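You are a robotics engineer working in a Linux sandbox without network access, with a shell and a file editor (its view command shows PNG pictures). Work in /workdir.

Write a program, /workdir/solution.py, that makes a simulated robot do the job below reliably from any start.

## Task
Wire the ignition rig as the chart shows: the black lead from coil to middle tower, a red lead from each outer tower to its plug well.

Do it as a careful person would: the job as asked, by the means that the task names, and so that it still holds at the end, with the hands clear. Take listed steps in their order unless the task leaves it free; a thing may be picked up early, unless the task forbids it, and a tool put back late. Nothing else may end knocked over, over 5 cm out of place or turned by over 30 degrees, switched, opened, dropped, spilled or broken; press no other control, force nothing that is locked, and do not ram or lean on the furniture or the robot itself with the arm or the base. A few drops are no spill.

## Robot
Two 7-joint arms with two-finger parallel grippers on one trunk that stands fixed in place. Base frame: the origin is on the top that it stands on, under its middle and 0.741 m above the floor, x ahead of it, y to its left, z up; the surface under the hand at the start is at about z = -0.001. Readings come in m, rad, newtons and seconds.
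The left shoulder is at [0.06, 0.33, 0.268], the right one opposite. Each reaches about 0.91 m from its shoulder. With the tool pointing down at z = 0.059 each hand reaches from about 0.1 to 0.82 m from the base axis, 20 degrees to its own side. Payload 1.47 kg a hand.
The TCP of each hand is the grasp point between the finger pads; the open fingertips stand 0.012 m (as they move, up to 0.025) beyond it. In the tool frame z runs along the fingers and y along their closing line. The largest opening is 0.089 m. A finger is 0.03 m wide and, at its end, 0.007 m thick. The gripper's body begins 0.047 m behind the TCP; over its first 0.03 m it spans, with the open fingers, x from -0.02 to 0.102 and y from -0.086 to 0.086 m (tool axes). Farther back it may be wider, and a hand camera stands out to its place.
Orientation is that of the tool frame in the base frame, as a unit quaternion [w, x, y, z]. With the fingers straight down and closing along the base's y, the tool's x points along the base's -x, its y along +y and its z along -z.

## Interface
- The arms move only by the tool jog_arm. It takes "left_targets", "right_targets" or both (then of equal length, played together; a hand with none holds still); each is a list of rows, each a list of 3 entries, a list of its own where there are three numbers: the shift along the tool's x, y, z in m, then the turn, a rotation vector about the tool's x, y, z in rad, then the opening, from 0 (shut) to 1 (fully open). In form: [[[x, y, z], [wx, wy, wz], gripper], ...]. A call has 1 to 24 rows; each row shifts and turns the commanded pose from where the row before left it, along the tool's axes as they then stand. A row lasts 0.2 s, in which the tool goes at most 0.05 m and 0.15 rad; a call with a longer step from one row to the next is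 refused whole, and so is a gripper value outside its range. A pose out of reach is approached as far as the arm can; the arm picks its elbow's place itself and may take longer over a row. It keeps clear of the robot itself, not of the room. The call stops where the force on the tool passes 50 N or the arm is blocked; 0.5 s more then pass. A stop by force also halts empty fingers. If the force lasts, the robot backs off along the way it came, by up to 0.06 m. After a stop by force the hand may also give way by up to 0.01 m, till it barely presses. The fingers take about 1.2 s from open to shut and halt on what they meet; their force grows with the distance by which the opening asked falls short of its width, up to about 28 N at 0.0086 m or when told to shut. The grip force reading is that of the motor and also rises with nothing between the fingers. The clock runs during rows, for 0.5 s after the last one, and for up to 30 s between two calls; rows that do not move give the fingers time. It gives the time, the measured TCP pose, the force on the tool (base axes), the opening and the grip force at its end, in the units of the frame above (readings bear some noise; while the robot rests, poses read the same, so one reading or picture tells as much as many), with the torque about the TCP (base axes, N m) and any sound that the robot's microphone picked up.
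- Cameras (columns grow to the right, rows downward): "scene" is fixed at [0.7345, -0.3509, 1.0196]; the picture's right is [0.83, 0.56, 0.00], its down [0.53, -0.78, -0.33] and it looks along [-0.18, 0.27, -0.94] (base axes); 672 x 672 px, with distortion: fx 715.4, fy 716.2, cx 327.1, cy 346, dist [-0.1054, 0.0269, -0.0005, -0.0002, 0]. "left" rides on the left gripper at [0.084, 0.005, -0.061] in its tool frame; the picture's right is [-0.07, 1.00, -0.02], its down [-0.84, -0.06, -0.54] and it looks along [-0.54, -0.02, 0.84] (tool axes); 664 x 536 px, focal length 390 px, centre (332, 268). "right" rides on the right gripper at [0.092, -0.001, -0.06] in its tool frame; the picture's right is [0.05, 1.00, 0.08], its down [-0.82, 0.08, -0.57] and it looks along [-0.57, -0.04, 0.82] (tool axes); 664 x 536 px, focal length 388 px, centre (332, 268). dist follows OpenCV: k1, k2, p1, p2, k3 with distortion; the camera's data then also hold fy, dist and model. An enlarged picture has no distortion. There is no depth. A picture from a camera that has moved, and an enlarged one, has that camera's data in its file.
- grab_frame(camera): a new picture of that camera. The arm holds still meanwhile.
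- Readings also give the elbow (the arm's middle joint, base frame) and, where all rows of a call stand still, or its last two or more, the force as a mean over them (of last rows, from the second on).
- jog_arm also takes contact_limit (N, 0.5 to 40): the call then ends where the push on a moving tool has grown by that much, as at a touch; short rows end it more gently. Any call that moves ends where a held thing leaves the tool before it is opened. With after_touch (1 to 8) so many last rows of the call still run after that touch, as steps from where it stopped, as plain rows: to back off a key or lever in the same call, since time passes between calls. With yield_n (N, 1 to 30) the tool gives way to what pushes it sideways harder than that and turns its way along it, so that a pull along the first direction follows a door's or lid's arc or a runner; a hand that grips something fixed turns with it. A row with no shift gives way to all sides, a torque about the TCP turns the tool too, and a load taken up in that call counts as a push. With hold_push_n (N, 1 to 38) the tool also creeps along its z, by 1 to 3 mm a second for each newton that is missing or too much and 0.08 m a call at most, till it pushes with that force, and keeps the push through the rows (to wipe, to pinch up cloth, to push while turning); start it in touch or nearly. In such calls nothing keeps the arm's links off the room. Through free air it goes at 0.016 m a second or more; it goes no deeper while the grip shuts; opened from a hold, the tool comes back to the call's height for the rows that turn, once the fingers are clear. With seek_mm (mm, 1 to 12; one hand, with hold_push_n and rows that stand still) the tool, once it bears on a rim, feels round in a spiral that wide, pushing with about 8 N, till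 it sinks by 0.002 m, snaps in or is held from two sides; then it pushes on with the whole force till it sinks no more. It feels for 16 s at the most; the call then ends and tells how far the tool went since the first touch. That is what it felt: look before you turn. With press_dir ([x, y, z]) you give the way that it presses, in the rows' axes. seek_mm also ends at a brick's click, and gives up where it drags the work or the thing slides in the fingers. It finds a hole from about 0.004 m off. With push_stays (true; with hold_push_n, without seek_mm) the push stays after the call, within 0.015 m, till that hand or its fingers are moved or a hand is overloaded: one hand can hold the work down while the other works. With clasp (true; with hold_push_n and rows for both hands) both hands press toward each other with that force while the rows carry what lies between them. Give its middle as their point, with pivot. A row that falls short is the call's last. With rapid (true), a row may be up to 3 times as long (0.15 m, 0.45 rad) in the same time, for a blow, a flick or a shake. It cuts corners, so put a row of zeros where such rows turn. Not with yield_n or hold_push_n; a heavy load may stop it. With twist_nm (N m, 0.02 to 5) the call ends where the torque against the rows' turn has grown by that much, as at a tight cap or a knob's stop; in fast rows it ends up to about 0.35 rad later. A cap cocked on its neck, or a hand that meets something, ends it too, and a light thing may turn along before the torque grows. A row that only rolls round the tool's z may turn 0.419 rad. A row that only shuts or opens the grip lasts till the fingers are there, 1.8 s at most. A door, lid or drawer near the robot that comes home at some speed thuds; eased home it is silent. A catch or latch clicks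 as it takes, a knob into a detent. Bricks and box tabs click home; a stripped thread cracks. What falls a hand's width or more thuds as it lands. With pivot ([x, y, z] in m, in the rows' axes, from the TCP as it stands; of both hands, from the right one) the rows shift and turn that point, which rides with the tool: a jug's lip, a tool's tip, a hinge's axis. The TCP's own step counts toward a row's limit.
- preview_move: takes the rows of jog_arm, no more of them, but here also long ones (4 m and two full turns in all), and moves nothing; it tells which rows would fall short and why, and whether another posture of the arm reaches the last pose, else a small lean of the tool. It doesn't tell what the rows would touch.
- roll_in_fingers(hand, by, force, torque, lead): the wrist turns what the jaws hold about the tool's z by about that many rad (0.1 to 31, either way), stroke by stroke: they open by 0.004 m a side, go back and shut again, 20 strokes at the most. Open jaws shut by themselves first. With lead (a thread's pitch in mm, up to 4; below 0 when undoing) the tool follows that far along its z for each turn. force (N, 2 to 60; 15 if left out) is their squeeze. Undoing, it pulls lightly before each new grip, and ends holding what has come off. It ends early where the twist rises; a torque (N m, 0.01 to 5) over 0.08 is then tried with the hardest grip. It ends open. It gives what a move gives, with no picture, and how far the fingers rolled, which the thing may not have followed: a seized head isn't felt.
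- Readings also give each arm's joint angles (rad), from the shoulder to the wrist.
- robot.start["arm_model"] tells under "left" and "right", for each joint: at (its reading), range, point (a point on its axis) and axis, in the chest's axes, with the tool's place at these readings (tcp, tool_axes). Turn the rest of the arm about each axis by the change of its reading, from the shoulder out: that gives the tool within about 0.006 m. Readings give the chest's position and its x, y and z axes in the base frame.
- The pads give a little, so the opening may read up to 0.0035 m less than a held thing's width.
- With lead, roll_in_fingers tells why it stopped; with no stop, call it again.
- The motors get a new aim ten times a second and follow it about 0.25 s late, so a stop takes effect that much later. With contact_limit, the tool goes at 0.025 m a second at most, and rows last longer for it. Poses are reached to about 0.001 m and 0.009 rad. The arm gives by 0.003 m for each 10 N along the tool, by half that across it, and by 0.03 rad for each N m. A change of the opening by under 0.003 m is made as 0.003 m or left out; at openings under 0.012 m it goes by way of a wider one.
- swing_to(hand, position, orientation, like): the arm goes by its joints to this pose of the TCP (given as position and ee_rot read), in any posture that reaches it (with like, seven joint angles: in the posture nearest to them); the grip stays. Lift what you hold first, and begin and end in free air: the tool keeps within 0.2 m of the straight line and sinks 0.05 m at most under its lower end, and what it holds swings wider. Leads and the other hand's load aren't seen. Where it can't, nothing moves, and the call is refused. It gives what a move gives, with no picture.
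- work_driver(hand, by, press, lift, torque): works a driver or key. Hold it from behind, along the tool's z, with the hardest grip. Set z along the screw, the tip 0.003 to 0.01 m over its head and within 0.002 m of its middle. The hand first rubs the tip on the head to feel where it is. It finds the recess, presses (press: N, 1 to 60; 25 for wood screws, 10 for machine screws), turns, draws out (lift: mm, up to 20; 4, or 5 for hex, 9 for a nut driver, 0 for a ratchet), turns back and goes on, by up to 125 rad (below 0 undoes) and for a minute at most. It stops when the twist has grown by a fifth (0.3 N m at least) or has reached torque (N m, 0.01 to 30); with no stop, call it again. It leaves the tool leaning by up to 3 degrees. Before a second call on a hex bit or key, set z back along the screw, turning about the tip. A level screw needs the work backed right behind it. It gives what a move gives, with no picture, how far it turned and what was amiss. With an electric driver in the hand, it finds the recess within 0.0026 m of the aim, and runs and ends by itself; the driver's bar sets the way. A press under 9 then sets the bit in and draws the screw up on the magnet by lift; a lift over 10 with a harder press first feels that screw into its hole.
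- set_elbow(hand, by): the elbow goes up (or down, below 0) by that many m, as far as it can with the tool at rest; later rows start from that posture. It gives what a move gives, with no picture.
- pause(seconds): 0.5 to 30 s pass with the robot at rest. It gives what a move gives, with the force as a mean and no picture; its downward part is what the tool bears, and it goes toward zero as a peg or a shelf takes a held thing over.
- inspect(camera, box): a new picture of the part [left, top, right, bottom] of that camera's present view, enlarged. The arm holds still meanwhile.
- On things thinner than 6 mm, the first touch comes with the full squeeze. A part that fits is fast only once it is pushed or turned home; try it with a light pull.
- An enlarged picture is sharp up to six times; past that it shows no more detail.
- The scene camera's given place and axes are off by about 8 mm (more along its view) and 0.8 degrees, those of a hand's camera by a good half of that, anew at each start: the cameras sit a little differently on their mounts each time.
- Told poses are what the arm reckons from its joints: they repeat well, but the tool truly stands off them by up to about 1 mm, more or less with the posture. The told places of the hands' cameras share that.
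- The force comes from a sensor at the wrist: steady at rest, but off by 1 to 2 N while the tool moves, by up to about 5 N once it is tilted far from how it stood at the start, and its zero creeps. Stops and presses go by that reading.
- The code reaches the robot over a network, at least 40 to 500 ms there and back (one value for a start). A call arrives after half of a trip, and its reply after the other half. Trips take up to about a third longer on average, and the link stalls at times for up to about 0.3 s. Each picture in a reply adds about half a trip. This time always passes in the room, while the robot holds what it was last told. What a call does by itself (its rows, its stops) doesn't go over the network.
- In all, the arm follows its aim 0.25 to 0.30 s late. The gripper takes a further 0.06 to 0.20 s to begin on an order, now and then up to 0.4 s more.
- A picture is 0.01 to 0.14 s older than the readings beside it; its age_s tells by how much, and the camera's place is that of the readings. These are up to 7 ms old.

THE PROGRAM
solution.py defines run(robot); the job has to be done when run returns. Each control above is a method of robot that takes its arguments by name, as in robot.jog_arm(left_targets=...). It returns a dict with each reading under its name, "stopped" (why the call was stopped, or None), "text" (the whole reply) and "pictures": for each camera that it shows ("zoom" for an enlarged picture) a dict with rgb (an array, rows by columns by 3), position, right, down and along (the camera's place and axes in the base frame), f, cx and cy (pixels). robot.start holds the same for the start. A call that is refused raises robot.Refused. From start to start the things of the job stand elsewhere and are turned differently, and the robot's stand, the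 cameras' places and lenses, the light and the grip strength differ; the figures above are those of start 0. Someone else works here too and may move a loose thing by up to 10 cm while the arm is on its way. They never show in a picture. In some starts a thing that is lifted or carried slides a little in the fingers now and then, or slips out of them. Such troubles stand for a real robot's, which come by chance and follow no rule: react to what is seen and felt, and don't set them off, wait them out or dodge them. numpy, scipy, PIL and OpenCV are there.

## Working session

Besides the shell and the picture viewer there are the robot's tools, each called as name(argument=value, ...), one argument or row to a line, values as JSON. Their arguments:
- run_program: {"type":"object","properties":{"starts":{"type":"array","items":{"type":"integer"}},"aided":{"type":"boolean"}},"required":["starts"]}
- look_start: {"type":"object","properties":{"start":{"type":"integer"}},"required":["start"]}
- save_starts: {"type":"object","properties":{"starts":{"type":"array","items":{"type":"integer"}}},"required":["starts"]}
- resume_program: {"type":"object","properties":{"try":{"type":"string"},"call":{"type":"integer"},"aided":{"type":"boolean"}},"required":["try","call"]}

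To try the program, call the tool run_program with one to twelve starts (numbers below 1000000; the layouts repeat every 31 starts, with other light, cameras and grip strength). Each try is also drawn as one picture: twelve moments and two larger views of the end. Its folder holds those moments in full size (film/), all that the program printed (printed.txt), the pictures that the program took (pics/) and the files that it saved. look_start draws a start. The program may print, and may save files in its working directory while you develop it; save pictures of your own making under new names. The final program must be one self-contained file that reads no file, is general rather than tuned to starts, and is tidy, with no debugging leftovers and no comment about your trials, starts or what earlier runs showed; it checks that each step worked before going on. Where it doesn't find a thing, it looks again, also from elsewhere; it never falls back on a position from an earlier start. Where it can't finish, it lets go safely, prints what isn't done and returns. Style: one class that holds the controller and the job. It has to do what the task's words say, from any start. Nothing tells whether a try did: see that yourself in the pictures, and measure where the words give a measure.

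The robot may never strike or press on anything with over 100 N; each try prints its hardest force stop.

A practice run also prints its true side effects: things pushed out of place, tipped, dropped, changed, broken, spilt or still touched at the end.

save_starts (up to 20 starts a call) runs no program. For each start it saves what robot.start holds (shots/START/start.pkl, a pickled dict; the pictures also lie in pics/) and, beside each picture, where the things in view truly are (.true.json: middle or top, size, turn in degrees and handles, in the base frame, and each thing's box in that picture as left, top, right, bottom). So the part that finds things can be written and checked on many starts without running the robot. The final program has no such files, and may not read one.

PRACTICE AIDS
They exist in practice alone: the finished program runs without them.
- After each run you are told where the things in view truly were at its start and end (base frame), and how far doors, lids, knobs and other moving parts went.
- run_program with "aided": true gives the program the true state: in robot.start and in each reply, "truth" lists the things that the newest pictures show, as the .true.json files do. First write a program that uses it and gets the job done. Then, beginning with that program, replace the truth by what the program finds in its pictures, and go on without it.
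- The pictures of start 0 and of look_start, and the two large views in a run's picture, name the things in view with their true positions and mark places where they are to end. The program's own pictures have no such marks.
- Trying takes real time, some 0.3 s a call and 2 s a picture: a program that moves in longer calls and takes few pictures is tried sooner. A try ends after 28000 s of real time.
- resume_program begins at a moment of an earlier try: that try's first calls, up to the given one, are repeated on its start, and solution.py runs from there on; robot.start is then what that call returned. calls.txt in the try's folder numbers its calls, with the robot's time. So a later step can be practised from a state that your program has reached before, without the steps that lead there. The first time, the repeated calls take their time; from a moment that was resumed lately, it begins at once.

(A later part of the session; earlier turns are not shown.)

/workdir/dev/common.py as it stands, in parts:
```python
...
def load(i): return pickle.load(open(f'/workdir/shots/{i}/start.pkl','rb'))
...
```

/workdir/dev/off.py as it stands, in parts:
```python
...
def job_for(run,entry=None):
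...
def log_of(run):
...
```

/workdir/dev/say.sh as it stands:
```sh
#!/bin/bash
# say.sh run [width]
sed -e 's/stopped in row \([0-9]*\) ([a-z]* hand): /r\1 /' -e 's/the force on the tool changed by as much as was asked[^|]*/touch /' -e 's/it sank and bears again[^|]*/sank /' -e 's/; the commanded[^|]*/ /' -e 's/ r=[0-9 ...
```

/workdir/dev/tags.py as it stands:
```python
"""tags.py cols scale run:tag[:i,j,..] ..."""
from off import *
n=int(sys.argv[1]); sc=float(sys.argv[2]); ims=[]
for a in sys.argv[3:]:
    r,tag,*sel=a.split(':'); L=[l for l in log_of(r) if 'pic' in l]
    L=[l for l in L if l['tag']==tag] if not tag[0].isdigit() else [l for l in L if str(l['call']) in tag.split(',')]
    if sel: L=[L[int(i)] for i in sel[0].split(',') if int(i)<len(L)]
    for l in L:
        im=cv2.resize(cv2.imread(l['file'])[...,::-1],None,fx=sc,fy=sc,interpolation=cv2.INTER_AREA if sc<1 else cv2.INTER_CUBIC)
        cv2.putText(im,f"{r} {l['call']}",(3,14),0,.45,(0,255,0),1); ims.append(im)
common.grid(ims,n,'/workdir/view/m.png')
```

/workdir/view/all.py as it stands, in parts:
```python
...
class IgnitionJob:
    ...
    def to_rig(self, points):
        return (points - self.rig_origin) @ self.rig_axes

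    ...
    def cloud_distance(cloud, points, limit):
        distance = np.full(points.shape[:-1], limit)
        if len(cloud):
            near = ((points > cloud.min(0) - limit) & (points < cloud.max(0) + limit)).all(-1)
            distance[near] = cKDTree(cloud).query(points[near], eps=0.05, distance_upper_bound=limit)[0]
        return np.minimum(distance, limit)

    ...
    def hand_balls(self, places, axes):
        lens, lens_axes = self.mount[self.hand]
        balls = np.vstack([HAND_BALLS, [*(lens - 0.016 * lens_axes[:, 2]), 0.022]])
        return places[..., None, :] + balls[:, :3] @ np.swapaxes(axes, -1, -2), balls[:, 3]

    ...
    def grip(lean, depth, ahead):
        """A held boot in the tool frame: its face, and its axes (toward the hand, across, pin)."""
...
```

View /workdir/view/m.png

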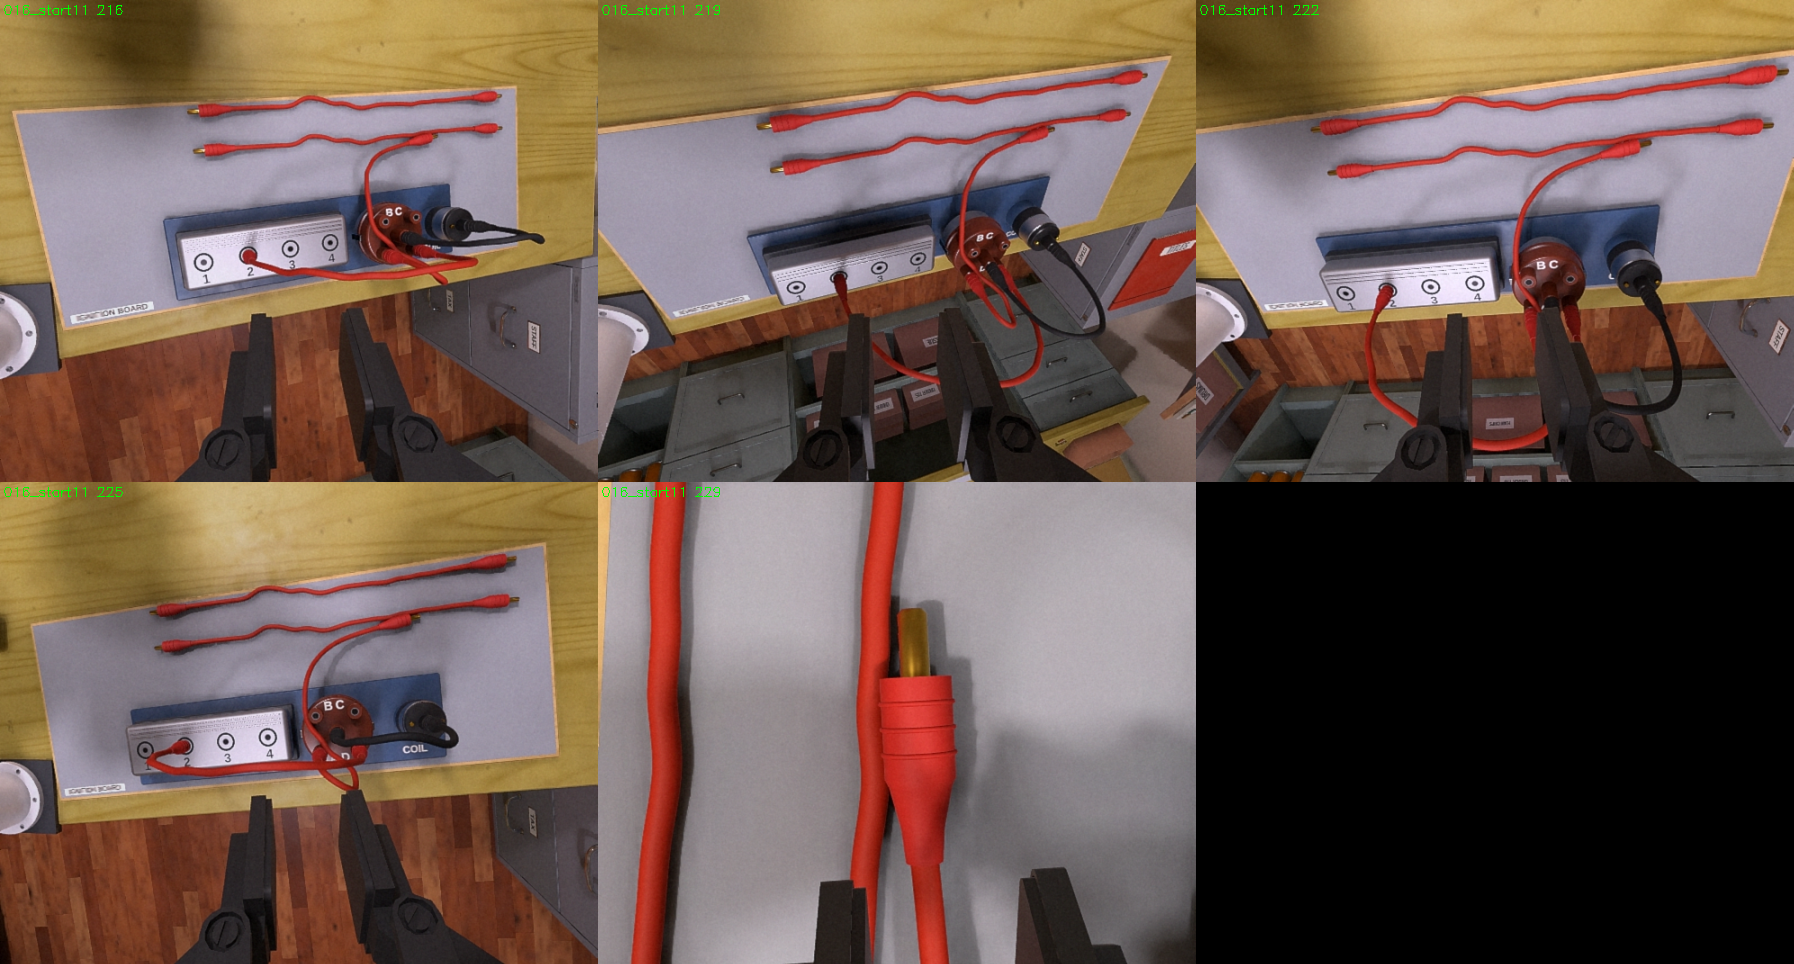

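```bash
cd /workdir && for r in runs/014_* runs/016_*; do b=$(basename $r); dev/say.sh $b 170 | grep -E "PLAN|touch|PICK FAILED|CARRY FAILED|PLUG FAILED|confirm None|STOP|thud|DIFFERS|REFUSED|CAME OUT|MOVED" | awk -v b=$b '/PLAN/{p=$0; n=0; next} { if(n==0) print b, p; print "      ", $0; n++}' ; done
```

```text
014_start0 [31 t=35] PLAN middle [172,95,7] c3.8 g8/5.0/4 r0 side-102 [-22,132]
       [37 t=53] r6 touch  F [ 0.  -0.7  1.2] at [151,96,33]
014_start0 [68 t=97] PLAN coil [38,232,121] c2.6 g23/12.0/-2 r76 side115 
       [72 t=110] confirm None (err,[59.8,34.7,9.7],44)
       [72 t=110] PICK FAILED 0.0248
       [92 t=140] SWING DIFFERS [ 1.83 -1.41  0.29  2.3  -0.41  2.   -0.52] [ 3.046 -1.082  0.154  2.173 -0.506  2.545  0.525]
014_start0 [141 t=212] PLAN D [-337,122,8] c5.3 g46/6.6/-6 r0 side-131 [172,134]
       [142 t=224] SWING DIFFERS [-0.39  0.78  1.44  1.76  3.   -1.61  1.07] [-1.148  0.642  1.913  2.065 -0.003  1.885 -2.238]
014_start0 [144 t=226] PLAN D [-337,122,8] c5.1 g37/6.7/-6 r0 side-126 [172,134]
       [146 t=239] SWING DIFFERS [ 1.27  0.3  -0.89  1.84 -2.78 -1.61  0.15] [-0.197  0.311  0.908  1.824 -3.023 -1.655  0.613]
014_start0 [369 t=569] PLAN C [338,204,8] c11.0 g58/6.0/-1 r0 side92 [-164,240]
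       [377 t=594] CARRY FAILED 0.0 dq 1.47
014_start1 [31 t=41] PLAN middle [172,97,8] c2.7 g7/5.6/-1 r1 side-99 [-9,142]
       [37 t=59] r6 touch  F [-0.2  0.2  0.4] at [151,95,33]
       [41 t=65] r2 touch  F [ 0.1 -0.1  1.1] at [152,97,32]
       [45 t=71] r2 touch  F [-0.4  0.2  0.2] at [152,93,29]
014_start1 [294 t=486] PLAN 3 [176,141,12] c4.5 g25/9.5/4 r5 side105 
       [300 t=503] r7 touch  F [-1.2  0.5  0.6] at [152,129,33]
014_start12 [31 t=40] PLAN middle [173,96,8] c2.5 g5/6.0/0 r0 side-92 [-8,142]
       [37 t=56] r7 touch  F [-0.4  0.1  1.6] at [154,97,34]
       [41 t=63] r2 touch  F [-0.1  0.1  0.1] at [154,94,31]
014_start2 [31 t=44] PLAN coil [-171,96,8] c4.1 g10/5.1/1 r-5 side-87 [174,169]
       [37 t=61] r6 touch  F [ 0.7 -0.3  1.2] at [-151,98,33]
014_start9 [31 t=46] PLAN coil [-171,96,9] c4.1 g11/5.6/1 r-5 side-75 [132,158]
       [37 t=63] r7 touch  F [-0.2  0.2  0.3] at [-149,99,32]
014_start9 [108 t=178] PLAN D [-167,149,8] c4.7 g49/6.4/-4 r0 side-124 [174,149]
       [116 t=198] CARRY FAILED 0.0 dq 1.47
014_start9 [260 t=437] PLAN 1 [141,248,7] c2.7 g29/14.0/4 r-9 side73 
       [268 t=457] CARRY FAILED 0.0059 dq 0.93
016_start10 [206 t=330] PLAN 1 [176,155,8] c3.9 g29/10.3/4 r0 side72 
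       [212 t=348] r5 touch  F [-1.2  0.6  1.8] at [150,139,44]
       [215 t=351] r2 touch  F [-0.5  0.4  1.1] at [150,139,44]
       [218 t=355] r2 touch  F [-1.4  0.5  1.9] at [150,139,44]
       [220 t=357] PICK FAILED 0.0336
016_start11 [37 t=62] PLAN middle [172,96,9] c2.8 g8/6.2/2 r1 side-110 [5,150]
       [43 t=81] r6 touch  F [-0.3 -0.2  0.6] at [151,97,33]
       [47 t=88] r2 touch  F [ 0.1 -0.1 -0.3] at [151,95,31]
016_start11 [225 t=413] PLAN 1 [204,143,9] c4.2 g28/9.1/4 r0 side113 
       [231 t=433] r6 touch  F [0.6 0.5 0.1] at [173,138,36]
       [234 t=437] r2 touch  F [-0.3  0.1  0.8] at [173,138,35]
       [238 t=450] jog_arm  None | heard thud,thud F [-1.8  0.9  0.3] at [-197,18,121]
016_start13 [37 t=51] PLAN middle [172,96,7] c3.4 g8/5.4/1 r2 side-101 [-20,134]
       [43 t=69] r6 touch  F [-0.4 -0.2  0.7] at [152,95,34]
       [47 t=75] r2 touch  F [ 0.2 -0.4  0.7] at [152,96,33]
       [51 t=81] r2 touch  F [0.1 0.  0.4] at [152,95,31]
016_start13 [115 t=186] PLAN D [167,178,8] c6.0 g60/6.5/-3 r-0 side-101 [-175,155]
       [152 t=254] RIG MOVED [0.3,1.8,0.0]
016_start13 [194 t=320] PLAN A [-337,123,8] c7.9 g37/6.8/-3 r0 side135 [168,125]
       [235 t=395] REFUSED swing_to it found no way there; nothing moved
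       [251 t=436] REFUSED swing_to it found no way there; nothing moved
016_start13 [315 t=597] PLAN 1 [255,120,15] c7.9 g60/14.0/4 r-50 side75 
       [323 t=626] PICK FAILED 0.0
016_start13 [339 t=649] PLAN 1 [257,140,12] c4.3 g49/14.0/4 r-38 side110 
       [369 t=702] PLUG FAILED 1
016_start13 [387 t=734] PLAN 1 [255,160,17] c3.9 g50/14.0/4 r-35 side93 
       [391 t=749] confirm None (err,[-0.2,-1.5,9.4],58)
       [391 t=749] PICK FAILED 0.0251
016_start13 [407 t=769] PLAN 1 [255,159,17] c4.4 g58/14.0/4 r-18 side99 
       [411 t=784] confirm None (err,[-0.5,-1.7,9.2],58)
       [411 t=784] PICK FAILED 0.0251
016_start13 [426 t=805] PLAN 1 [257,160,11] c3.8 g46/14.0/3 r-28 side80 
       [432 t=824] r7 touch  F [-0.2 -0.5  1.8] at [235,158,38]
       [433 t=825] PICK FAILED 0.0
016_start13 [460 t=869] PLAN 1 [286,183,12] c5.0 g53/14.0/3 r-33 side93 
       [468 t=893] PICK FAILED 0.0
016_start14 [37 t=47] PLAN middle [172,96,8] c3.8 g6/5.0/2 r0 side-90 [-36,120]
       [47 t=72] r2 touch  F [-0.5 -0.2  1.2] at [152,95,32]
016_start17 [37 t=49] PLAN middle [-170,96,8] c3.1 g8/4.6/3 r-6 side-109 [140,161]
       [43 t=66] r6 touch  F [-0.5  0.7  0.7] at [-150,100,33]
016_start19 [37 t=53] PLAN middle [-172,96,9] c2.9 g8/4.7/-0 r-6 side-87 [165,150]
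       [43 t=71] r6 touch  F [-0.7 -0.2  0.3] at [-150,99,33]
016_start19 [313 t=498] PLAN 3 [-96,85,14] c1.8 g28/14.0/4 r27 side90 
       [356 t=569] REFUSED swing_to it found no way there; nothing moved
016_start20 [37 t=62] PLAN middle [171,96,7] c5.8 g9/5.1/2 r-0 side-111 [10,153]
       [43 t=85] r7 touch  F [-0.7  0.3  1.5] at [150,96,33]
016_start20 [173 t=320] PLAN A [-168,157,9] c7.1 g35/6.8/-5 r2 side136 [180,149]
       [179 t=338] r6 touch  F [-1.1  0.3  0.9] at [-139,154,35]
       [183 t=345] r2 touch  F [-5.5  0.3  4.8] at [-140,161,35]
       [187 t=353] r2 touch  F [-1.1  1.4  0.9] at [-141,157,35]
       [190 t=359] PICK FAILED 0.0211
016_start21 [37 t=49] PLAN middle [-172,96,8] c3.4 g9/4.7/1 r-6 side-97 [124,166]
       [43 t=67] r6 touch  F [0.5 0.3 0.1] at [-150,98,33]
016_start5 [37 t=54] PLAN middle [171,96,8] c2.7 g6/5.6/4 r0 side-105 [-10,141]
       [43 t=72] r6 touch  F [-0.6  0.   0.8] at [151,97,33]
       [47 t=78] r2 touch  F [0.  0.1 0.1] at [151,94,30]
016_start7 [37 t=55] PLAN middle [174,95,7] c3.4 g5/4.0/-2 r-1 side-106 [2,148]
       [80 t=125] RIG MOVED [2.1,-0.2,0.0]
016_start7 [134 t=209] PLAN D [167,177,8] c6.6 g58/6.5/-3 r0 side-88 [-167,155]
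       [140 t=230] r6 touch  F [-0.4 -0.6  1.5] at [133,177,31]
       [230 t=346] RIG MOVED [-1.0,-1.9,0.0]
016_start7 [369 t=588] PLAN B [-167,205,8] c4.0 g10/5.6/5 r0 side142 [167,174]
       [409 t=653] RIG MOVED [1.6,1.8,0.0]
016_start7 [409 t=653] PLAN 3 [155,151,13] c4.4 g27/13.8/4 r-16 side113 
       [424 t=687] PLUG FAILED 3
016_start7 [518 t=821] PLAN C [336,151,9] c4.2 g58/7.3/-5 r-2 side80 [-145,152]
       [579 t=914] RIG MOVED [-0.1,-1.8,0.0]
016_start8 [37 t=51] PLAN middle [172,96,7] c3.2 g7/5.0/3 r-0 side-100 [-6,143]
       [43 t=70] r7 touch  F [-0.5 -0.4  0.4] at [152,97,33]
016_start8 [179 t=288] PLAN A [-337,124,8] c7.3 g39/6.4/-5 r2 side135 [168,128]
       [187 t=309] r6 the held thing left the tool | heard thud F [-0.4 -0.3 -0.3] at [-253,131,122]
       [187 t=309] CARRY FAILED 0.0 dq 1.20
```

```bash
cd /workdir && dev/say.sh 016_start7 150 | grep -vE "confirm \(moved" | sed -n 1,120p | cut -c1-150; cat dev/tfollow.py
```

```text
[7 t=10] chart ([82,552,136],-0.06)
[10 t=15] chart ([80,552,136],-0.06)
[10 t=15] [1 3 4 2] [0.93 0.91 0.92 0.86]
[25 t=36] calib True right [538.4,-290.8,-0.2] -1.86 [-2.0,-0.2,-7.0,1.4,11.3,-4.9]
[25 t=36]   rig err [-0.6,0.2,-0.2]
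[37 t=55] free black None 2 TRUE []
[37 t=55] PLAN middle [174,95,7] c3.4 g5/4.0/-2 r-1 side-106 [2,148]
[40 t=69] preview True every row is in reach
[49 t=85] gauge ([-0.6,-1.1,-0.7],-0deg 0.71/0.84) (err,[1.3,0.4,0.6],tilt,1)
[53 t=90] press False [0.3,-0.4,-19.4] 13.6 0.7,-0.6,14.1:1,1,4 1.2,-0.5,13.7:2,1,6 1.4,-0.6,12.9:2,1,-1
[55 t=92] gauge ([-0.6,-0.7,-0.6],0deg 0.71/0.84) (err,[1.8,0.6,0.5],tilt,1)
[64 t=104] press True [2.9,0.6,-19.5] -1.4 8 2.0,-0.0,13.3:-1,-0,3 1.9,-0.1,3.5:1,3,21
[64 t=104] PLUGGED middle
[80 t=125] RIG MOVED [2.1,-0.2,0.0]
[80 t=125] free black middle 1 ([114,225,130],t47,0.65/0.72) TRUE [(b,[114,225,129],47)]
[80 t=125] PLAN coil [115,234,122] c1.8 g25/13.0/0 r85 side108 
[90 t=152] gauge ([0.3,-0.4,-0.5],1deg 0.80/0.84) (err,[-0.2,-0.7,-0.6],tilt,0)
[94 t=157] press False [0.2,-0.3,-18.9] 15.5 -0.1,-0.7,15.7:1,-3,5 -0.1,-0.8,15.6:0,-3,7 -0.2,-1.1,15.3:-0,-0,1
[96 t=159] gauge ([0.6,-0.2,-0.8],1deg 0.79/0.84) (err,[-0.4,-0.5,0.1],tilt,1)
[99 t=163] press False [1.8,0.3,-18.9] 16.1 1.9,0.5,16.2:1,-3,6 1.8,0.8,16.1:-0,-0,1
[101 t=164] gauge ([0.8,-0.3,-0.3],0deg 0.78/0.84) (err,[0.1,-0.3,-0.1],tilt,0)
[106 t=172] press False [-2.3,0.8,-18.8] 16.0 -2.0,0.8,16.0:1,-2,5 -2.1,0.8,16.1:-0,1,5 -2.1,1.0,16.1:1,-1,8 -1.7,0.8,16.5:0,0,-0
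[108 t=174] gauge ([0.6,-0.2,-0.5],0deg 0.79/0.84) (err,[-0.0,-0.6,-0.1],tilt,0)
[119 t=188] press True [1.0,-1.7,-18.5] 0.0 10 -0.2,-1.7,14.4:-0,-2,4 -0.1,-2.2,4.3:1,-3,24
[119 t=188] PLUGGED coil
[134 t=209] free red None 8 TRUE []
[134 t=209] PLAN D [167,177,8] c6.6 g58/6.5/-3 r0 side-88 [-167,155]
[140 t=230] r6 touch  F [-0.4 -0.6  1.5] at [133,177,31]
[148 t=245] gauge ([0.3,-0.4,-0.4],1deg 0.70/0.82) (err,[-1.1,0.0,0.3],tilt,1)
[152 t=250] press False [-0.6,-0.2,-19.2] 15.5 -0.6,-0.6,15.6:-1,3,5 -0.6,-0.7,15.6:-1,1,7 -0.7,-0.7,15.5:-1,1,1
[154 t=252] gauge ([0.3,0.1,-0.6],1deg 0.72/0.82) (err,[-1.8,0.3,0.1],tilt,0)
[157 t=256] press False [1.9,-0.1,-19.4] 15.8 1.4,-0.3,15.9:0,3,6 1.4,-0.5,15.9:1,0,1
[159 t=258] gauge ([0.3,-0.3,-0.7],1deg 0.73/0.82) (err,[-1.3,0.5,0.5],tilt,0)
[163 t=263] press False [-1.8,-0.2,-19.1] 15.6 -1.8,-0.2,15.7:0,2,5 -1.8,-0.3,15.6:-0,1,6 -2.5,0.4,16.1:-0,-0,0
[165 t=265] gauge ([0.1,-0.4,-0.5],1deg 0.72/0.82) (err,[-2.0,-0.0,0.3],tilt,0)
[169 t=270] press False [0.3,-1.8,-19.8] 15.5 0.5,-2.2,15.6:0,-0,5 0.5,-2.4,15.5:-0,2,7 0.5,-2.1,15.5:0,0,2
[171 t=272] gauge ([0.2,-0.4,-0.4],1deg 0.72/0.82) (err,[-1.8,0.2,0.8],tilt,0)
[175 t=277] press False [-1.4,1.4,-18.7] 13.5 -1.8,1.4,13.7:-1,0,2 -1.7,1.3,13.6:-0,3,6 -1.5,0.9,14.3:-1,-0,0
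[177 t=279] gauge ([0.3,-0.3,-0.8],1deg 0.73/0.82) (err,[-1.7,0.1,0.2],tilt,0)
[180 t=283] press False [-1.1,-1.5,-19.5] 15.8 -0.9,-2.0,15.9:-0,3,7 -1.1,-2.1,15.9:-0,0,1
[182 t=285] gauge ([0.3,-0.2,-0.4],1deg 0.72/0.82) (err,[-1.6,-0.1,0.8],tilt,1)
[186 t=290] press False [0.8,0.8,-20.0] 15.3 0.8,0.2,15.3:-0,1,5 0.7,0.0,15.3:0,1,6 0.8,-0.1,15.3:-0,0,1
[188 t=292] gauge ([0.3,-0.1,-0.4],1deg 0.72/0.82) (err,[-2.0,0.2,0.3],tilt,0)
[192 t=297] press False [1.8,-1.9,-18.9] 15.2 2.0,-1.7,15.3:-0,2,5 2.0,-2.0,15.2:-0,2,7 2.0,-1.8,15.3:-1,-1,1
[194 t=299] gauge ([0.4,-0.5,-0.8],1deg 0.72/0.82) (err,[-1.3,-0.3,0.4],tilt,1)
[199 t=306] press False [-2.7,1.0,-19.7] 14.6 -2.9,1.0,15.4:0,1,6 -2.7,1.2,15.1:1,1,5 -1.9,1.3,14.7:1,3,7 -2.2,0.9,15.0:-1,-0,1
[201 t=307] gauge ([0.7,-0.2,-0.9],2deg 0.72/0.84) (err,[-1.5,-0.4,0.3],tilt,0)
[204 t=312] press False [-0.3,-3.6,-19.2] 15.9 -0.6,-3.8,15.9:1,2,6 -0.9,-3.5,16.0:1,-0,1
[206 t=313] gauge ([0.5,-0.2,-0.5],1deg 0.71/0.84) (err,[-1.9,0.2,-0.1],tilt,0)
[215 t=325] press True [-0.9,2.7,-19.6] 0.7 8 -0.9,2.2,13.8:-1,-0,2 -1.3,2.1,4.4:-0,3,15
[215 t=325] PLUGGED D
[230 t=346] RIG MOVED [-1.0,-1.9,0.0]
[230 t=346] free red D 1 ([-42,209,27],t15,0.70/0.44) TRUE [(r,[-43,209,27],17)]
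[230 t=346] PLAN 2 [-43,212,15] c1.6 g32/14.0/4 r-10 side101 
[240 t=371] gauge ([0.0,-0.6,0.1],1deg 0.86/0.84) (err,[-0.5,-0.3,-0.9],tilt,1)
[243 t=376] press False [-0.2,-0.1,-19.0] 15.2 0.5,-0.3,15.3:2,-4,10 0.6,-0.1,15.7:0,0,0
[245 t=377] gauge ([-0.0,-0.3,0.1],1deg 0.87/0.84) (err,[-0.7,-0.7,-0.5],tilt,0)
[248 t=381] press False [1.0,0.2,-18.8] 14.1 1.2,-0.3,14.3:-0,-3,11 1.2,-0.6,13.5:-1,-2,-1
[250 t=383] gauge ([0.1,-0.5,-0.1],1deg 0.87/0.84) (err,[-0.0,0.0,-0.8],tilt,0)
[253 t=387] press False [-1.2,-0.4,-19.2] 16.1 -1.3,-0.0,16.3:1,-3,14 -1.4,0.2,16.3:-0,-0,1
[255 t=389] gauge ([-0.1,-0.3,-0.0],1deg 0.87/0.84) (err,[-0.7,-0.3,-0.6],tilt,0)
[262 t=398] press True [0.5,-1.9,-19.3] 0.3 6 1.0,-0.9,11.9:0,3,0 1.2,-0.7,2.6:-0,-0,11
[262 t=398] PLUGGED 2
[277 t=419] free red None 6 TRUE []
[277 t=419] PLAN A [-336,123,8] c7.4 g38/5.7/-4 r-6 side134 [169,126]
[287 t=448] gauge ([-0.2,-0.6,1.0],1deg 0.85/0.84) (err,[0.0,0.1,-0.0],tilt,1)
[290 t=452] press False [0.2,0.1,-19.6] 15.4 0.3,0.4,15.5:2,-3,7 0.7,0.4,15.1:0,-0,0
[292 t=453] gauge ([-0.6,-0.3,0.6],1deg 0.85/0.84) (err,[0.4,-0.4,-0.8],tilt,0)
[300 t=464] press True [2.1,0.6,-19.4] 1.0 7 1.2,-0.3,12.9:-2,-0,2 1.4,-0.0,5.1:1,-3,16
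[300 t=464] PLUGGED A
[316 t=484] free red A 0 TRUE [(r,[321,114,25],32)]
[316 t=484] LOOK ROUND red [326,119,18]
[330 t=518] free red A 1 ([321,114,25],t30,0.68/0.47) TRUE [(r,[321,114,25],32)]
[330 t=518] PLAN 1 [327,114,15] c7.7 g60/14.0/4 r109 side111 
[341 t=553] gauge ([-0.4,0.1,-0.5],0deg 0.88/0.76) (err,[-1.0,-0.1,0.4],tilt,1)
[344 t=557] press False [0.6,0.4,-19.7] 14.1 0.6,0.4,14.1:-0,-3,8 0.5,0.2,13.9:-1,-3,2
[346 t=559] gauge ([-0.2,0.0,-0.8],-0deg 0.88/0.78) (err,[-0.8,-0.1,-0.5],tilt,0)
[354 t=569] press True [2.0,-0.1,-19.1] -0.2 7 0.7,-0.0,12.6:-2,-0,2 0.9,-0.1,3.8:-1,-4,24
[354 t=569] PLUGGED 1
[369 t=588] free red None 4 TRUE []
[369 t=588] PLAN B [-167,205,8] c4.0 g10/5.6/5 r0 side142 [167,174]
[380 t=618] gauge ([0.7,-1.1,0.8],2deg 0.72/0.78) (err,[1.3,-0.3,0.1],tilt,3)
[383 t=622] press False [0.3,0.2,-19.5] 15.2 0.8,0.2,15.4:3,-2,7 1.0,0.1,15.0:0,0,0
[385 t=624] gauge ([0.5,-1.0,0.8],2deg 0.72/0.83) (err,[1.6,-0.7,0.5],tilt,1)
[394 t=636] press True [2.0,-0.3,-18.9] -0.6 8 2.2,-0.2,12.8:-0,1,0 2.5,-0.0,4.1:4,-3,22
[394 t=636] PLUGGED B
[409 t=653] RIG MOVED [1.6,1.8,0.0]
[409 t=653] free red B 1 ([163,149,21],t45,0.72/0.54) TRUE [(r,[162,148,20],48)]
[409 t=653] PLAN 3 [155,151,13] c4.4 g27/13.8/4 r-16 side113 
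[419 t=681] gauge ([1.7,-0.6,-3.7],4deg 0.41/0.84) (err,[-0.1,-1.1,-3.4],tilt,27)
[422 t=685] press False [0.5,-0.1,-19.3] 18.4 0.7,-0.0,18.5:1,-5,18 1.3,0.2,18.6:0,-0,1
[424 t=687] gauge ([3.4,-0.5,-3.1],10deg 0.47/0.84) (err,[0.7,-1.4,-2.8],tilt,23)
[424 t=687] PLUG FAILED 3
[441 t=713] free red B 1 ([166,154,27],t15,0.68/0.45) TRUE [(r,[165,153,27],16)]
[441 t=713] PLAN 3 [165,157,15] c4.2 g32/14.0/4 r-1 side101 
[451 t=739] gauge ([-0.7,-0.3,-0.5],0deg 0.87/0.84) (err,[0.9,-0.3,-0.3],tilt,0)
[454 t=744] press False [0.3,0.1,-19.7] 15.9 0.5,0.4,16.0:0,-3,11 0.5,0.5,16.0:-0,-1,3
[456 t=745] gauge ([-0.8,-0.4,-0.5],0deg 0.87/0.84) (err,[0.9,-0.5,-0.8],tilt,0)
[459 t=750] press False [1.7,-0.1,-18.4] 16.0 1.9,0.0,16.1:1,-2,8 1.8,0.1,16.1:-0,0,0
[461 t=751] gauge ([-0.6,-0.2,-0.6],0deg 0.87/0.84) (err,[0.9,0.1,-0.4],tilt,0)
[464 t=755] press False [-2.3,-0.2,-19.4] 16.1 -2.0,0.3,16.2:0,-4,11 -1.1,-0.2,16.3:-1,1,0
[466 t=757] gauge ([-0.4,-0.3,-0.4],0deg 0.87/0.84) (err,[1.4,-0.3,-0.6],tilt,0)
[469 t=761] press False [0.8,-1.8,-18.9] 14.3 0.8,-2.0,14.4:-0,-2,6 0.9,-2.1,14.1:-0,-1,0
[471 t=763] gauge ([-0.8,-0.4,-0.6],0deg 0.87/0.84) (err,[-0.0,-0.1,-0.6],tilt,0)
[474 t=767] press False [-1.4,1.6,-17.9] 16.1 -1.3,1.7,16.1:0,-2,8 -1.3,1.6,16.7:1,-0,-0
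[476 t=768] gauge ([-0.4,-0.5,-0.4],0deg 0.87/0.84) (err,[1.3,0.1,-0.7],tilt,0)
[479 t=773] press False [-0.7,-1.8,-18.9] 15.3 -0.1,-1.5,15.4:1,-3,8 0.5,-1.3,14.7:2,-2,1
[481 t=774] gauge ([-0.8,-0.5,-0.4],0deg 0.87/0.84) (err,[0.9,0.0,-0.5],tilt,0)
[484 t=779] press False [1.2,1.0,-19.0] 15.9 0.9,0.8,16.0:0,-3,9 0.9,0.8,16.0:-0,-0,1
[486 t=780] gauge ([-1.0,-0.1,-0.7],0deg 0.87/0.84) (err,[0.4,-0.2,-0.1],tilt,0)
[489 t=784] press False [2.5,-1.6,-19.0] 16.1 2.7,-1.5,16.3:-0,-2,11 2.7,-1.3,16.3:-1,0,1
[491 t=786] gauge ([-0.7,-0.5,-0.7],0deg 0.87/0.84) (err,[0.7,-0.8,-0.3],tilt,0)
[494 t=790] press False [-2.6,2.1,-18.9] 16.2 -2.5,2.4,16.3:1,-3,11 -2.5,2.5,16.3:0,-0,1
[496 t=792] gauge ([-0.8,-0.1,-0.8],0deg 0.87/0.84) (err,[0.5,-0.6,-0.2],tilt,0)
[503 t=801] press True [0.1,-3.4,-19.4] 0.2 6 0.8,-2.2,12.4:2,1,2 0.9,-2.2,4.9:0,-1,13
[503 t=801] PLUGGED 3
[518 t=821] free red None 2 TRUE []
[518 t=821] PLAN C [336,151,9] c4.2 g58/7.3/-5 r-2 side80 [-145,152]
[529 t=852] gauge ([1.2,0.0,-4.7],6deg 0.73/0.83) (err,[-0.3,-0.3,-0.4],tilt,6)
[532 t=857] press False [0.4,0.7,-19.2] 15.7 0.6,1.0,15.9:-0,-3,7 0.6,1.1,15.9:-0,-0,1
from tboots import *
for r in sys.argv[1:]:
    L,SS=surveys(r); E=[]
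    for k,ls in enumerate(SS[1::2]):
        js,vs=zip(*[tinted(r,L,l) for l in ls[:4]]); j=js[-1]; j.views=list(vs)
        o,a=j.rig_origin.copy(),j.rig_axes; s=[0,.003,.06][k%3]
        j.rig_origin=o+[s,-s,0]; j.rig_axes=turn(3*s*UP)@a; j.follow_rig(); E.append([*(j.rig_origin-o)*1e3,200*bearing(j.rig_axes[:,0]@a)])
    print(r,np.round(E,1).tolist())
j.loose=np.zeros((0,3)); B=j.find_boots(j.views,'red'); print(j.plugged,len(B),[(b.urgency) for b in j.free_ends(B,'red',None)],len(j.free_ends(B,'red','C')))
```

```bash
cd /workdir/dev && export OMP_NUM_THREADS=1 && python - <<'E'
from off import *
for r in sorted(glob.glob('/workdir/runs/01[46]_*')):
    r=os.path.basename(r); L=pickle.load(open(f'/workdir/runs/{r}/log.pkl','rb'))
    D={}
    for l in L:
        for x in l.get('truth') or []:
            if 'boot' not in x['name'] and 'centre' in x: D.setdefault(x['name'],[]).append(x['centre'])
    print(r,{k:(np.ptp(v,axis=0)*1e3).round(1).tolist() for k,v in D.items() if 'rig' in k or 'chart' in k})
print(D.keys())
E
```

```text
014_start0 {'ignition rig': [1.0, 0.0, 0.0], 'ignition chart': [0.0, 0.0, 0.0]}
014_start1 {'ignition rig': [0.0, 0.0, 0.0], 'ignition chart': [0.0, 0.0, 0.0]}
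014_start12 {'ignition rig': [1.0, 0.0, 0.0], 'ignition chart': [0.0, 0.0, 0.0]}
014_start2 {'ignition rig': [0.0, 1.0, 0.0], 'ignition chart': [0.0, 0.0, 0.0]}
014_start3 {'ignition rig': [1.0, 0.0, 0.0]}
014_start9 {'ignition rig': [1.0, 0.0, 0.0]}
016_start10 {'ignition rig': [0.0, 0.0, 0.0]}
016_start11 {'ignition rig': [0.0, 0.0, 0.0], 'ignition chart': [0.0, 0.0, 0.0]}
016_start13 {'ignition rig': [0.0, 0.0, 0.0]}
016_start14 {'ignition rig': [1.0, 0.0, 0.0], 'ignition chart': [0.0, 0.0, 0.0]}
016_start17 {'ignition rig': [0.0, 0.0, 0.0], 'ignition chart': [0.0, 0.0, 0.0]}
016_start19 {'ignition rig': [0.0, 0.0, 0.0], 'ignition chart': [0.0, 0.0, 0.0]}
016_start20 {'ignition chart': [0.0, 0.0, 0.0], 'ignition rig': [0.0, 0.0, 0.0]}
016_start21 {'ignition rig': [1.0, 0.0, 0.0]}
016_start5 {'ignition chart': [0.0, 0.0, 0.0], 'ignition rig': [0.0, 0.0, 0.0]}
016_start6 {'ignition rig': [0.0, 1.0, 0.0]}
016_start7 {'ignition chart': [0.0, 0.0, 0.0], 'ignition rig': [2.0, 32.0, 18.0]}
016_start8 {'ignition rig': [0.0, 0.0, 0.0], 'ignition chart': [0.0, 0.0, 0.0]}
dict_keys(['coil lead', 'red plug lead', 'ignition rig', 'ignition chart', 'ignition board'])
```

```bash
cd /workdir/dev && export OMP_NUM_THREADS=1 && python - <<'E'
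from off import *
L=pickle.load(open(f'/workdir/runs/016_start7/log.pkl','rb')); last=None
for l in L:
    for x in l.get('truth') or []:
        if x['name']=='ignition rig':
            s=str({k:v for k,v in x.items() if k not in('box','name','boxes','places','handles')})[:260]
            if s!=last: print(l['call'],l['tag'],s)
            last=s
E
```

```text
13 calib {'centre': [0.539, -0.291, 0.056], 'size': [0.48, 0.124, 0.112], 'yaw': -2.0, 'tilt': 0, 'foot_top_z': [0.0, 0.112]}
218 scene {'centre': [0.537, -0.323, 0.074], 'size': [0.48, 0.124, 0.112], 'yaw': -2.0, 'tilt': 27, 'foot_top_z': [-0.004, 0.153]}
221 survey {'centre': [0.539, -0.292, 0.056], 'size': [0.48, 0.124, 0.112], 'yaw': -2.0, 'tilt': 0, 'foot_top_z': [0.0, 0.112]}
```

```bash
cd /workdir/dev && export OMP_NUM_THREADS=1 && sed -n 213,222p ../runs/016_start7/calls.txt; python tags.py 3 0.95 016_start7:206,218,221 016_start13:scene:2 016_start11:scene:2 014_start1:scene:2
```

```text
213 322.3 s jog_arm
214 323.6 s jog_arm
215 325.1 s jog_arm
216 327.2 s jog_arm
217 330.1 s jog_arm
218 330.2 s inspect
219 332.7 s swing_to
220 333.8 s jog_arm
221 333.9 s grab_frame
222 338.4 s swing_to
```

View /workdir/view/m.png

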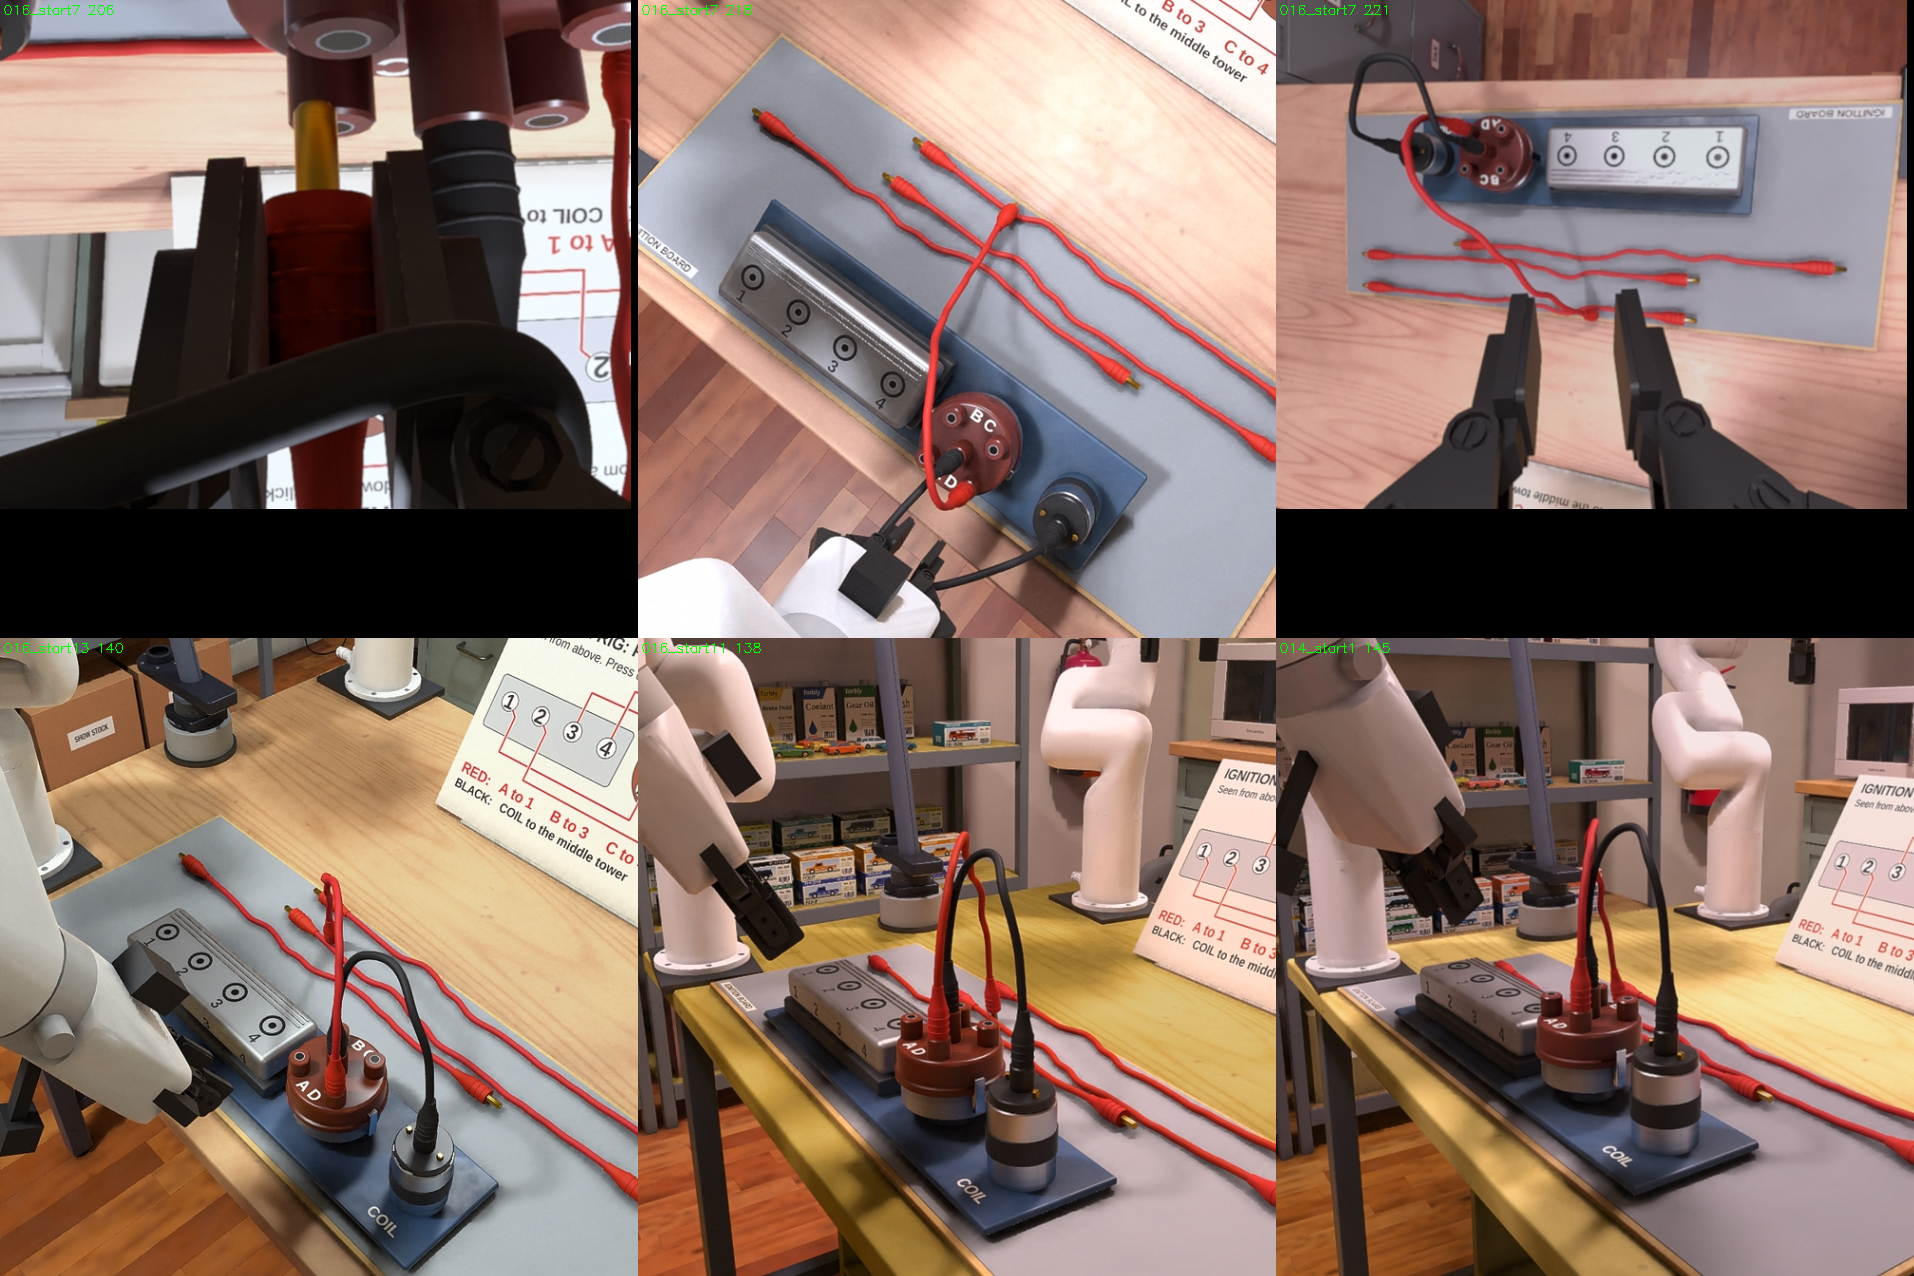

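```bash
cd /workdir/dev && export OMP_NUM_THREADS=1 && python - <<'E'
from off import *
for r in sorted(glob.glob('/workdir/runs/01[46]_*')):
    r=os.path.basename(r); L=log_of(r); out=[]
    for l in L:
        if l.get('kind')=='plug':
            j=job_for(r,l); p=l['plan']
            if p.socket not in 'AD': continue
            f=j.to_rig(p.places+p.axes@p.grip.face)
            c=np.flatnonzero(np.diff(f[:,1]<0))
            cr=[(f[k]+(f[k+1]-f[k])*f[k,1]/(f[k,1]-f[k+1,1]))[[0,2]] for k in c]
            B,rad=j.hand_balls(p.places,p.axes); B=np.linspace(B[:-1],B[1:],5)
            s={n:int(1e3*(j.cloud_distance(a,B,.2)-rad).min()) for n,a in j.arches.items()}
            out.append(f"{p.socket} from {f[0,0]*1e3:.0f} cross {(np.array(cr)*1e3).astype(int).tolist()} {s}")
    print(r,*out,sep=' | ')
E
```

```text
014_start0 | D from -337 cross [[-88, 124]] {'middle': 14} | A from -337 cross [[36, 135]] {'middle': 12, 'D': 19}
014_start1 | D from 167 cross [[10, 195]] {'middle': 6} | A from -337 cross [[37, 135]] {'middle': 12, 'D': 18}
014_start12 | D from -336 cross [[31, 146]] {'middle': 13} | A from -336 cross [[37, 135]] {'middle': 12, 'D': 29}
014_start2 | D from -167 cross [[-165, 147]] {'coil': 18} | A from -166 cross [[37, 135]] {'coil': 13, 'D': 26}
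014_start3 | D from -338 cross [[-215, 136]] {'middle': 16} | A from -167 cross [[36, 151]] {'middle': 12, 'D': 9}
014_start9 | D from -189 cross [[-124, 158]] {'coil': 13} | A from -166 cross [[37, 135]] {'coil': 13, 'D': 8}
016_start10 | D from -166 cross [[-16, 163]] {'middle': 21} | A from -166 cross [[37, 160]] {'middle': 13, 'D': 27}
016_start11 | D from 167 cross [[49, 190]] {'middle': 6} | A from -337 cross [[36, 152]] {'middle': 12, 'D': 11}
016_start13 | D from 167 cross [[33, 179]] {'middle': 6} | A from -337 cross [[36, 160]] {'middle': 12, 'D': 19}
016_start14 | D from -336 cross [[42, 133]] {'middle': 14} | A from -336 cross [[34, 136]] {'middle': 13, 'D': 22}
016_start17 | D from -334 cross [[18, 153]] {'middle': 18} | A from -165 cross [[35, 142]] {'middle': 13, 'D': 15}
016_start19 | D from -167 cross [[6, 153]] {'middle': 14} | A from -167 cross [[35, 142]] {'middle': 13, 'D': 21}
016_start20 | D from -167 cross [[-15, 132]] {'middle': 14} | A from -168 cross [[34, 139]] {'middle': 13, 'D': 19}
016_start21 | D from -167 cross [[-249, 142], [-198, 141], [-35, 135]] {'middle': 15} | A from -337 cross [[34, 136]] {'middle': 13, 'D': 13}
016_start5 | D from -338 cross [[44, 133]] {'middle': 13} | A from -167 cross [[36, 157]] {'middle': 13, 'D': 19}
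016_start6 | D from -338 cross [[6, 122]] {'middle': 17} | A from -167 cross [[37, 135]] {'middle': 12, 'D': 21}
016_start7 | D from 167 cross [[120, 180]] {'middle': -17} | A from -336 cross [[37, 147]] {'middle': 14, 'D': 16}
016_start8 | D from -337 cross [[41, 159]] {'middle': 14} | A from -311 cross [[37, 153]] {'middle': 13, 'D': 21}
```

```bash
cd /workdir/dev && export OMP_NUM_THREADS=1 && (python ttrace.py 014_start{0,1,2,3,9,12} 016_start{5,6,7} > ../view/t1.txt & python ttrace.py 016_start{8,10,11,13,14,17,19,20,21} > ../view/t2.txt; wait; cat ../view/t1.txt ../view/t2.txt)
```

```text
_start0 m-0.3/1(-37) m-0.7/0(-27) D-0.4/0(-6) A-18.4/3(-24)!!253 e0 B-0.2/0(-17) C-0.5/0(-25) | m-0.8/-1 D-0.5/-1 A-1.1/2 B-44.9/-3 B-1.1/1
_start1 m-0.3/0(-35) D-0.4/0(-5) A-0.3/0(-10) B-9.1/-3(-11)!!285 e65 C-0.2/0(-14) | m-0.3/0 D-0.5/0 A-0.5/0 B-7.6/-3
_start2 c-0.6/1(-31) D-0.3/0(-7) A-22.4/3(-26)!!235 e2 B-0.5/1(-15) C-0.4/0(-11) | c-0.5/0 D-0.5/0 A-0.2/0 B-0.5/0
_start3 m-0.3/0(-22) D-0.4/0(-10) A-17.9/3(-23)!!232 e1 B-0.5/0(-8) C-0.7/0(-4) | m-0.4/1 D-0.6/0 A-1.1/3 B-0.6/-2
_start9 c-0.6/-1(-31) D-0.4/-1(-9) A-0.4/0(-8) A-0.6/-1(-9) B-0.3/0(-17) C-0.2/0(-17) | c-0.3/0 c-0.6/-3 D-0.7/-1 A-0.8/-1 B-0.9/-1
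start12 m-0.2/0(-20) D-0.5/0(-6) A-0.5/0(-10) B-0.3/-1(-10) C-0.3/0(-19) | m-0.4/1 D-0.7/-1 A-0.6/-1 B-0.6/0
_start5 m-0.4/0(-15) D-0.7/-1(-11) A-0.3/0(-9) B-0.5/0(-4) C-16.2/-3(-19)!!341 e39 | m-0.6/0 D-0.6/0 A-0.3/0 B-2.1/-3 C-13.0/1
_start6 m-0.2/-1(-22) D-0.3/0(-5) A-34.1/-3(-54)!!219 e191 B-0.3/1(-16) C-0.6/0(-13) | m-0.5/1 D-0.4/-3 A-48.6/-3 B-0.3/3 C-0.9/-2
_start7 m-0.3/0(-26) D-0.5/0(-10) A-0.5/0(-6) B-0.6/0(-11) B-0.3/0(-14) C-0.5/1(-17) | m-0.5/0 D-0.4/1 A-1.4/0 B-0.4/0 C-12.0/-2
_start8 m-0.3/0(-21) D-0.4/0(-11) A-1.7/1(-4)!!228 e13 B-0.5/0(-12) C-0.5/0(-47) | m-0.4/-2 D-32.3/-3 D-0.4/0 A-0.6/3 B-0.8/-1 C-1.8/3
start10 m-0.2/0(-22) D-0.4/0(-13) A-18.2/0(-23)!!197 e43 A-22.3/3(-26)!!226 e1 B-0.4/0(-18) C-0.4/0(-6) | m-0.5/0 D-0.5/-1 A-0.7/0 B-0.7/-1 C-0.6/-1
start11 m-0.5/-1(-24) D-0.7/0(-5) A-18.1/3(-21)!!216 e1 B-0.5/-1(-19) | m-0.5/-1 D-0.4/-1 A-4.8/3
start13 m-0.4/0(-58) D-0.3/0(-5) A-0.4/0(-7) A-0.6/-1(-5) A-0.5/0(-6) A-0.5/0(-5) A-0.4/0(-6) A-0.5/-1(-3) | m-0.5/0 D-0.3/-1
start14 m-0.4/0(-59) D-0.2/0(-8) A-0.5/-1(-4) | m-0.4/0 D-0.9/-1
start17 m-0.4/0(-20) D-0.6/0(-4) A-0.4/-1(-11)!!205 e4 B-0.5/1(-5) C-0.8/0(-21) | m-0.7/-1 D-0.4/0 A-0.7/-1 B-7.1/-3 C-9.3/3
start19 m-0.5/0(-41) D-0.5/0(-6) A-4.4/-3(-18)!!233 e56 B-9.1/-2(-10)!!304 e1 C-0.4/0(-4) | m-0.4/-1 D-0.4/-2 A-0.9/3 B-0.8/0 C-0.7/-2
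start20 m-0.5/0(-20) D-0.3/0(-7) A-0.5/-2(-20) B-0.4/0(-10) C-0.4/0(-5) | m-1.0/0 D-0.5/0 D-0.6/1 A-0.7/0 B-1.9/-1 C-6.8/-2
start21 m-0.2/1(-17) D-0.5/0(-11) A-0.5/0(-10) B-0.5/0(-6) C-0.6/0(-5) | m-0.6/-2 D-0.5/0 A-0.4/-1 B-1.1/-1 C-3.6/2
```

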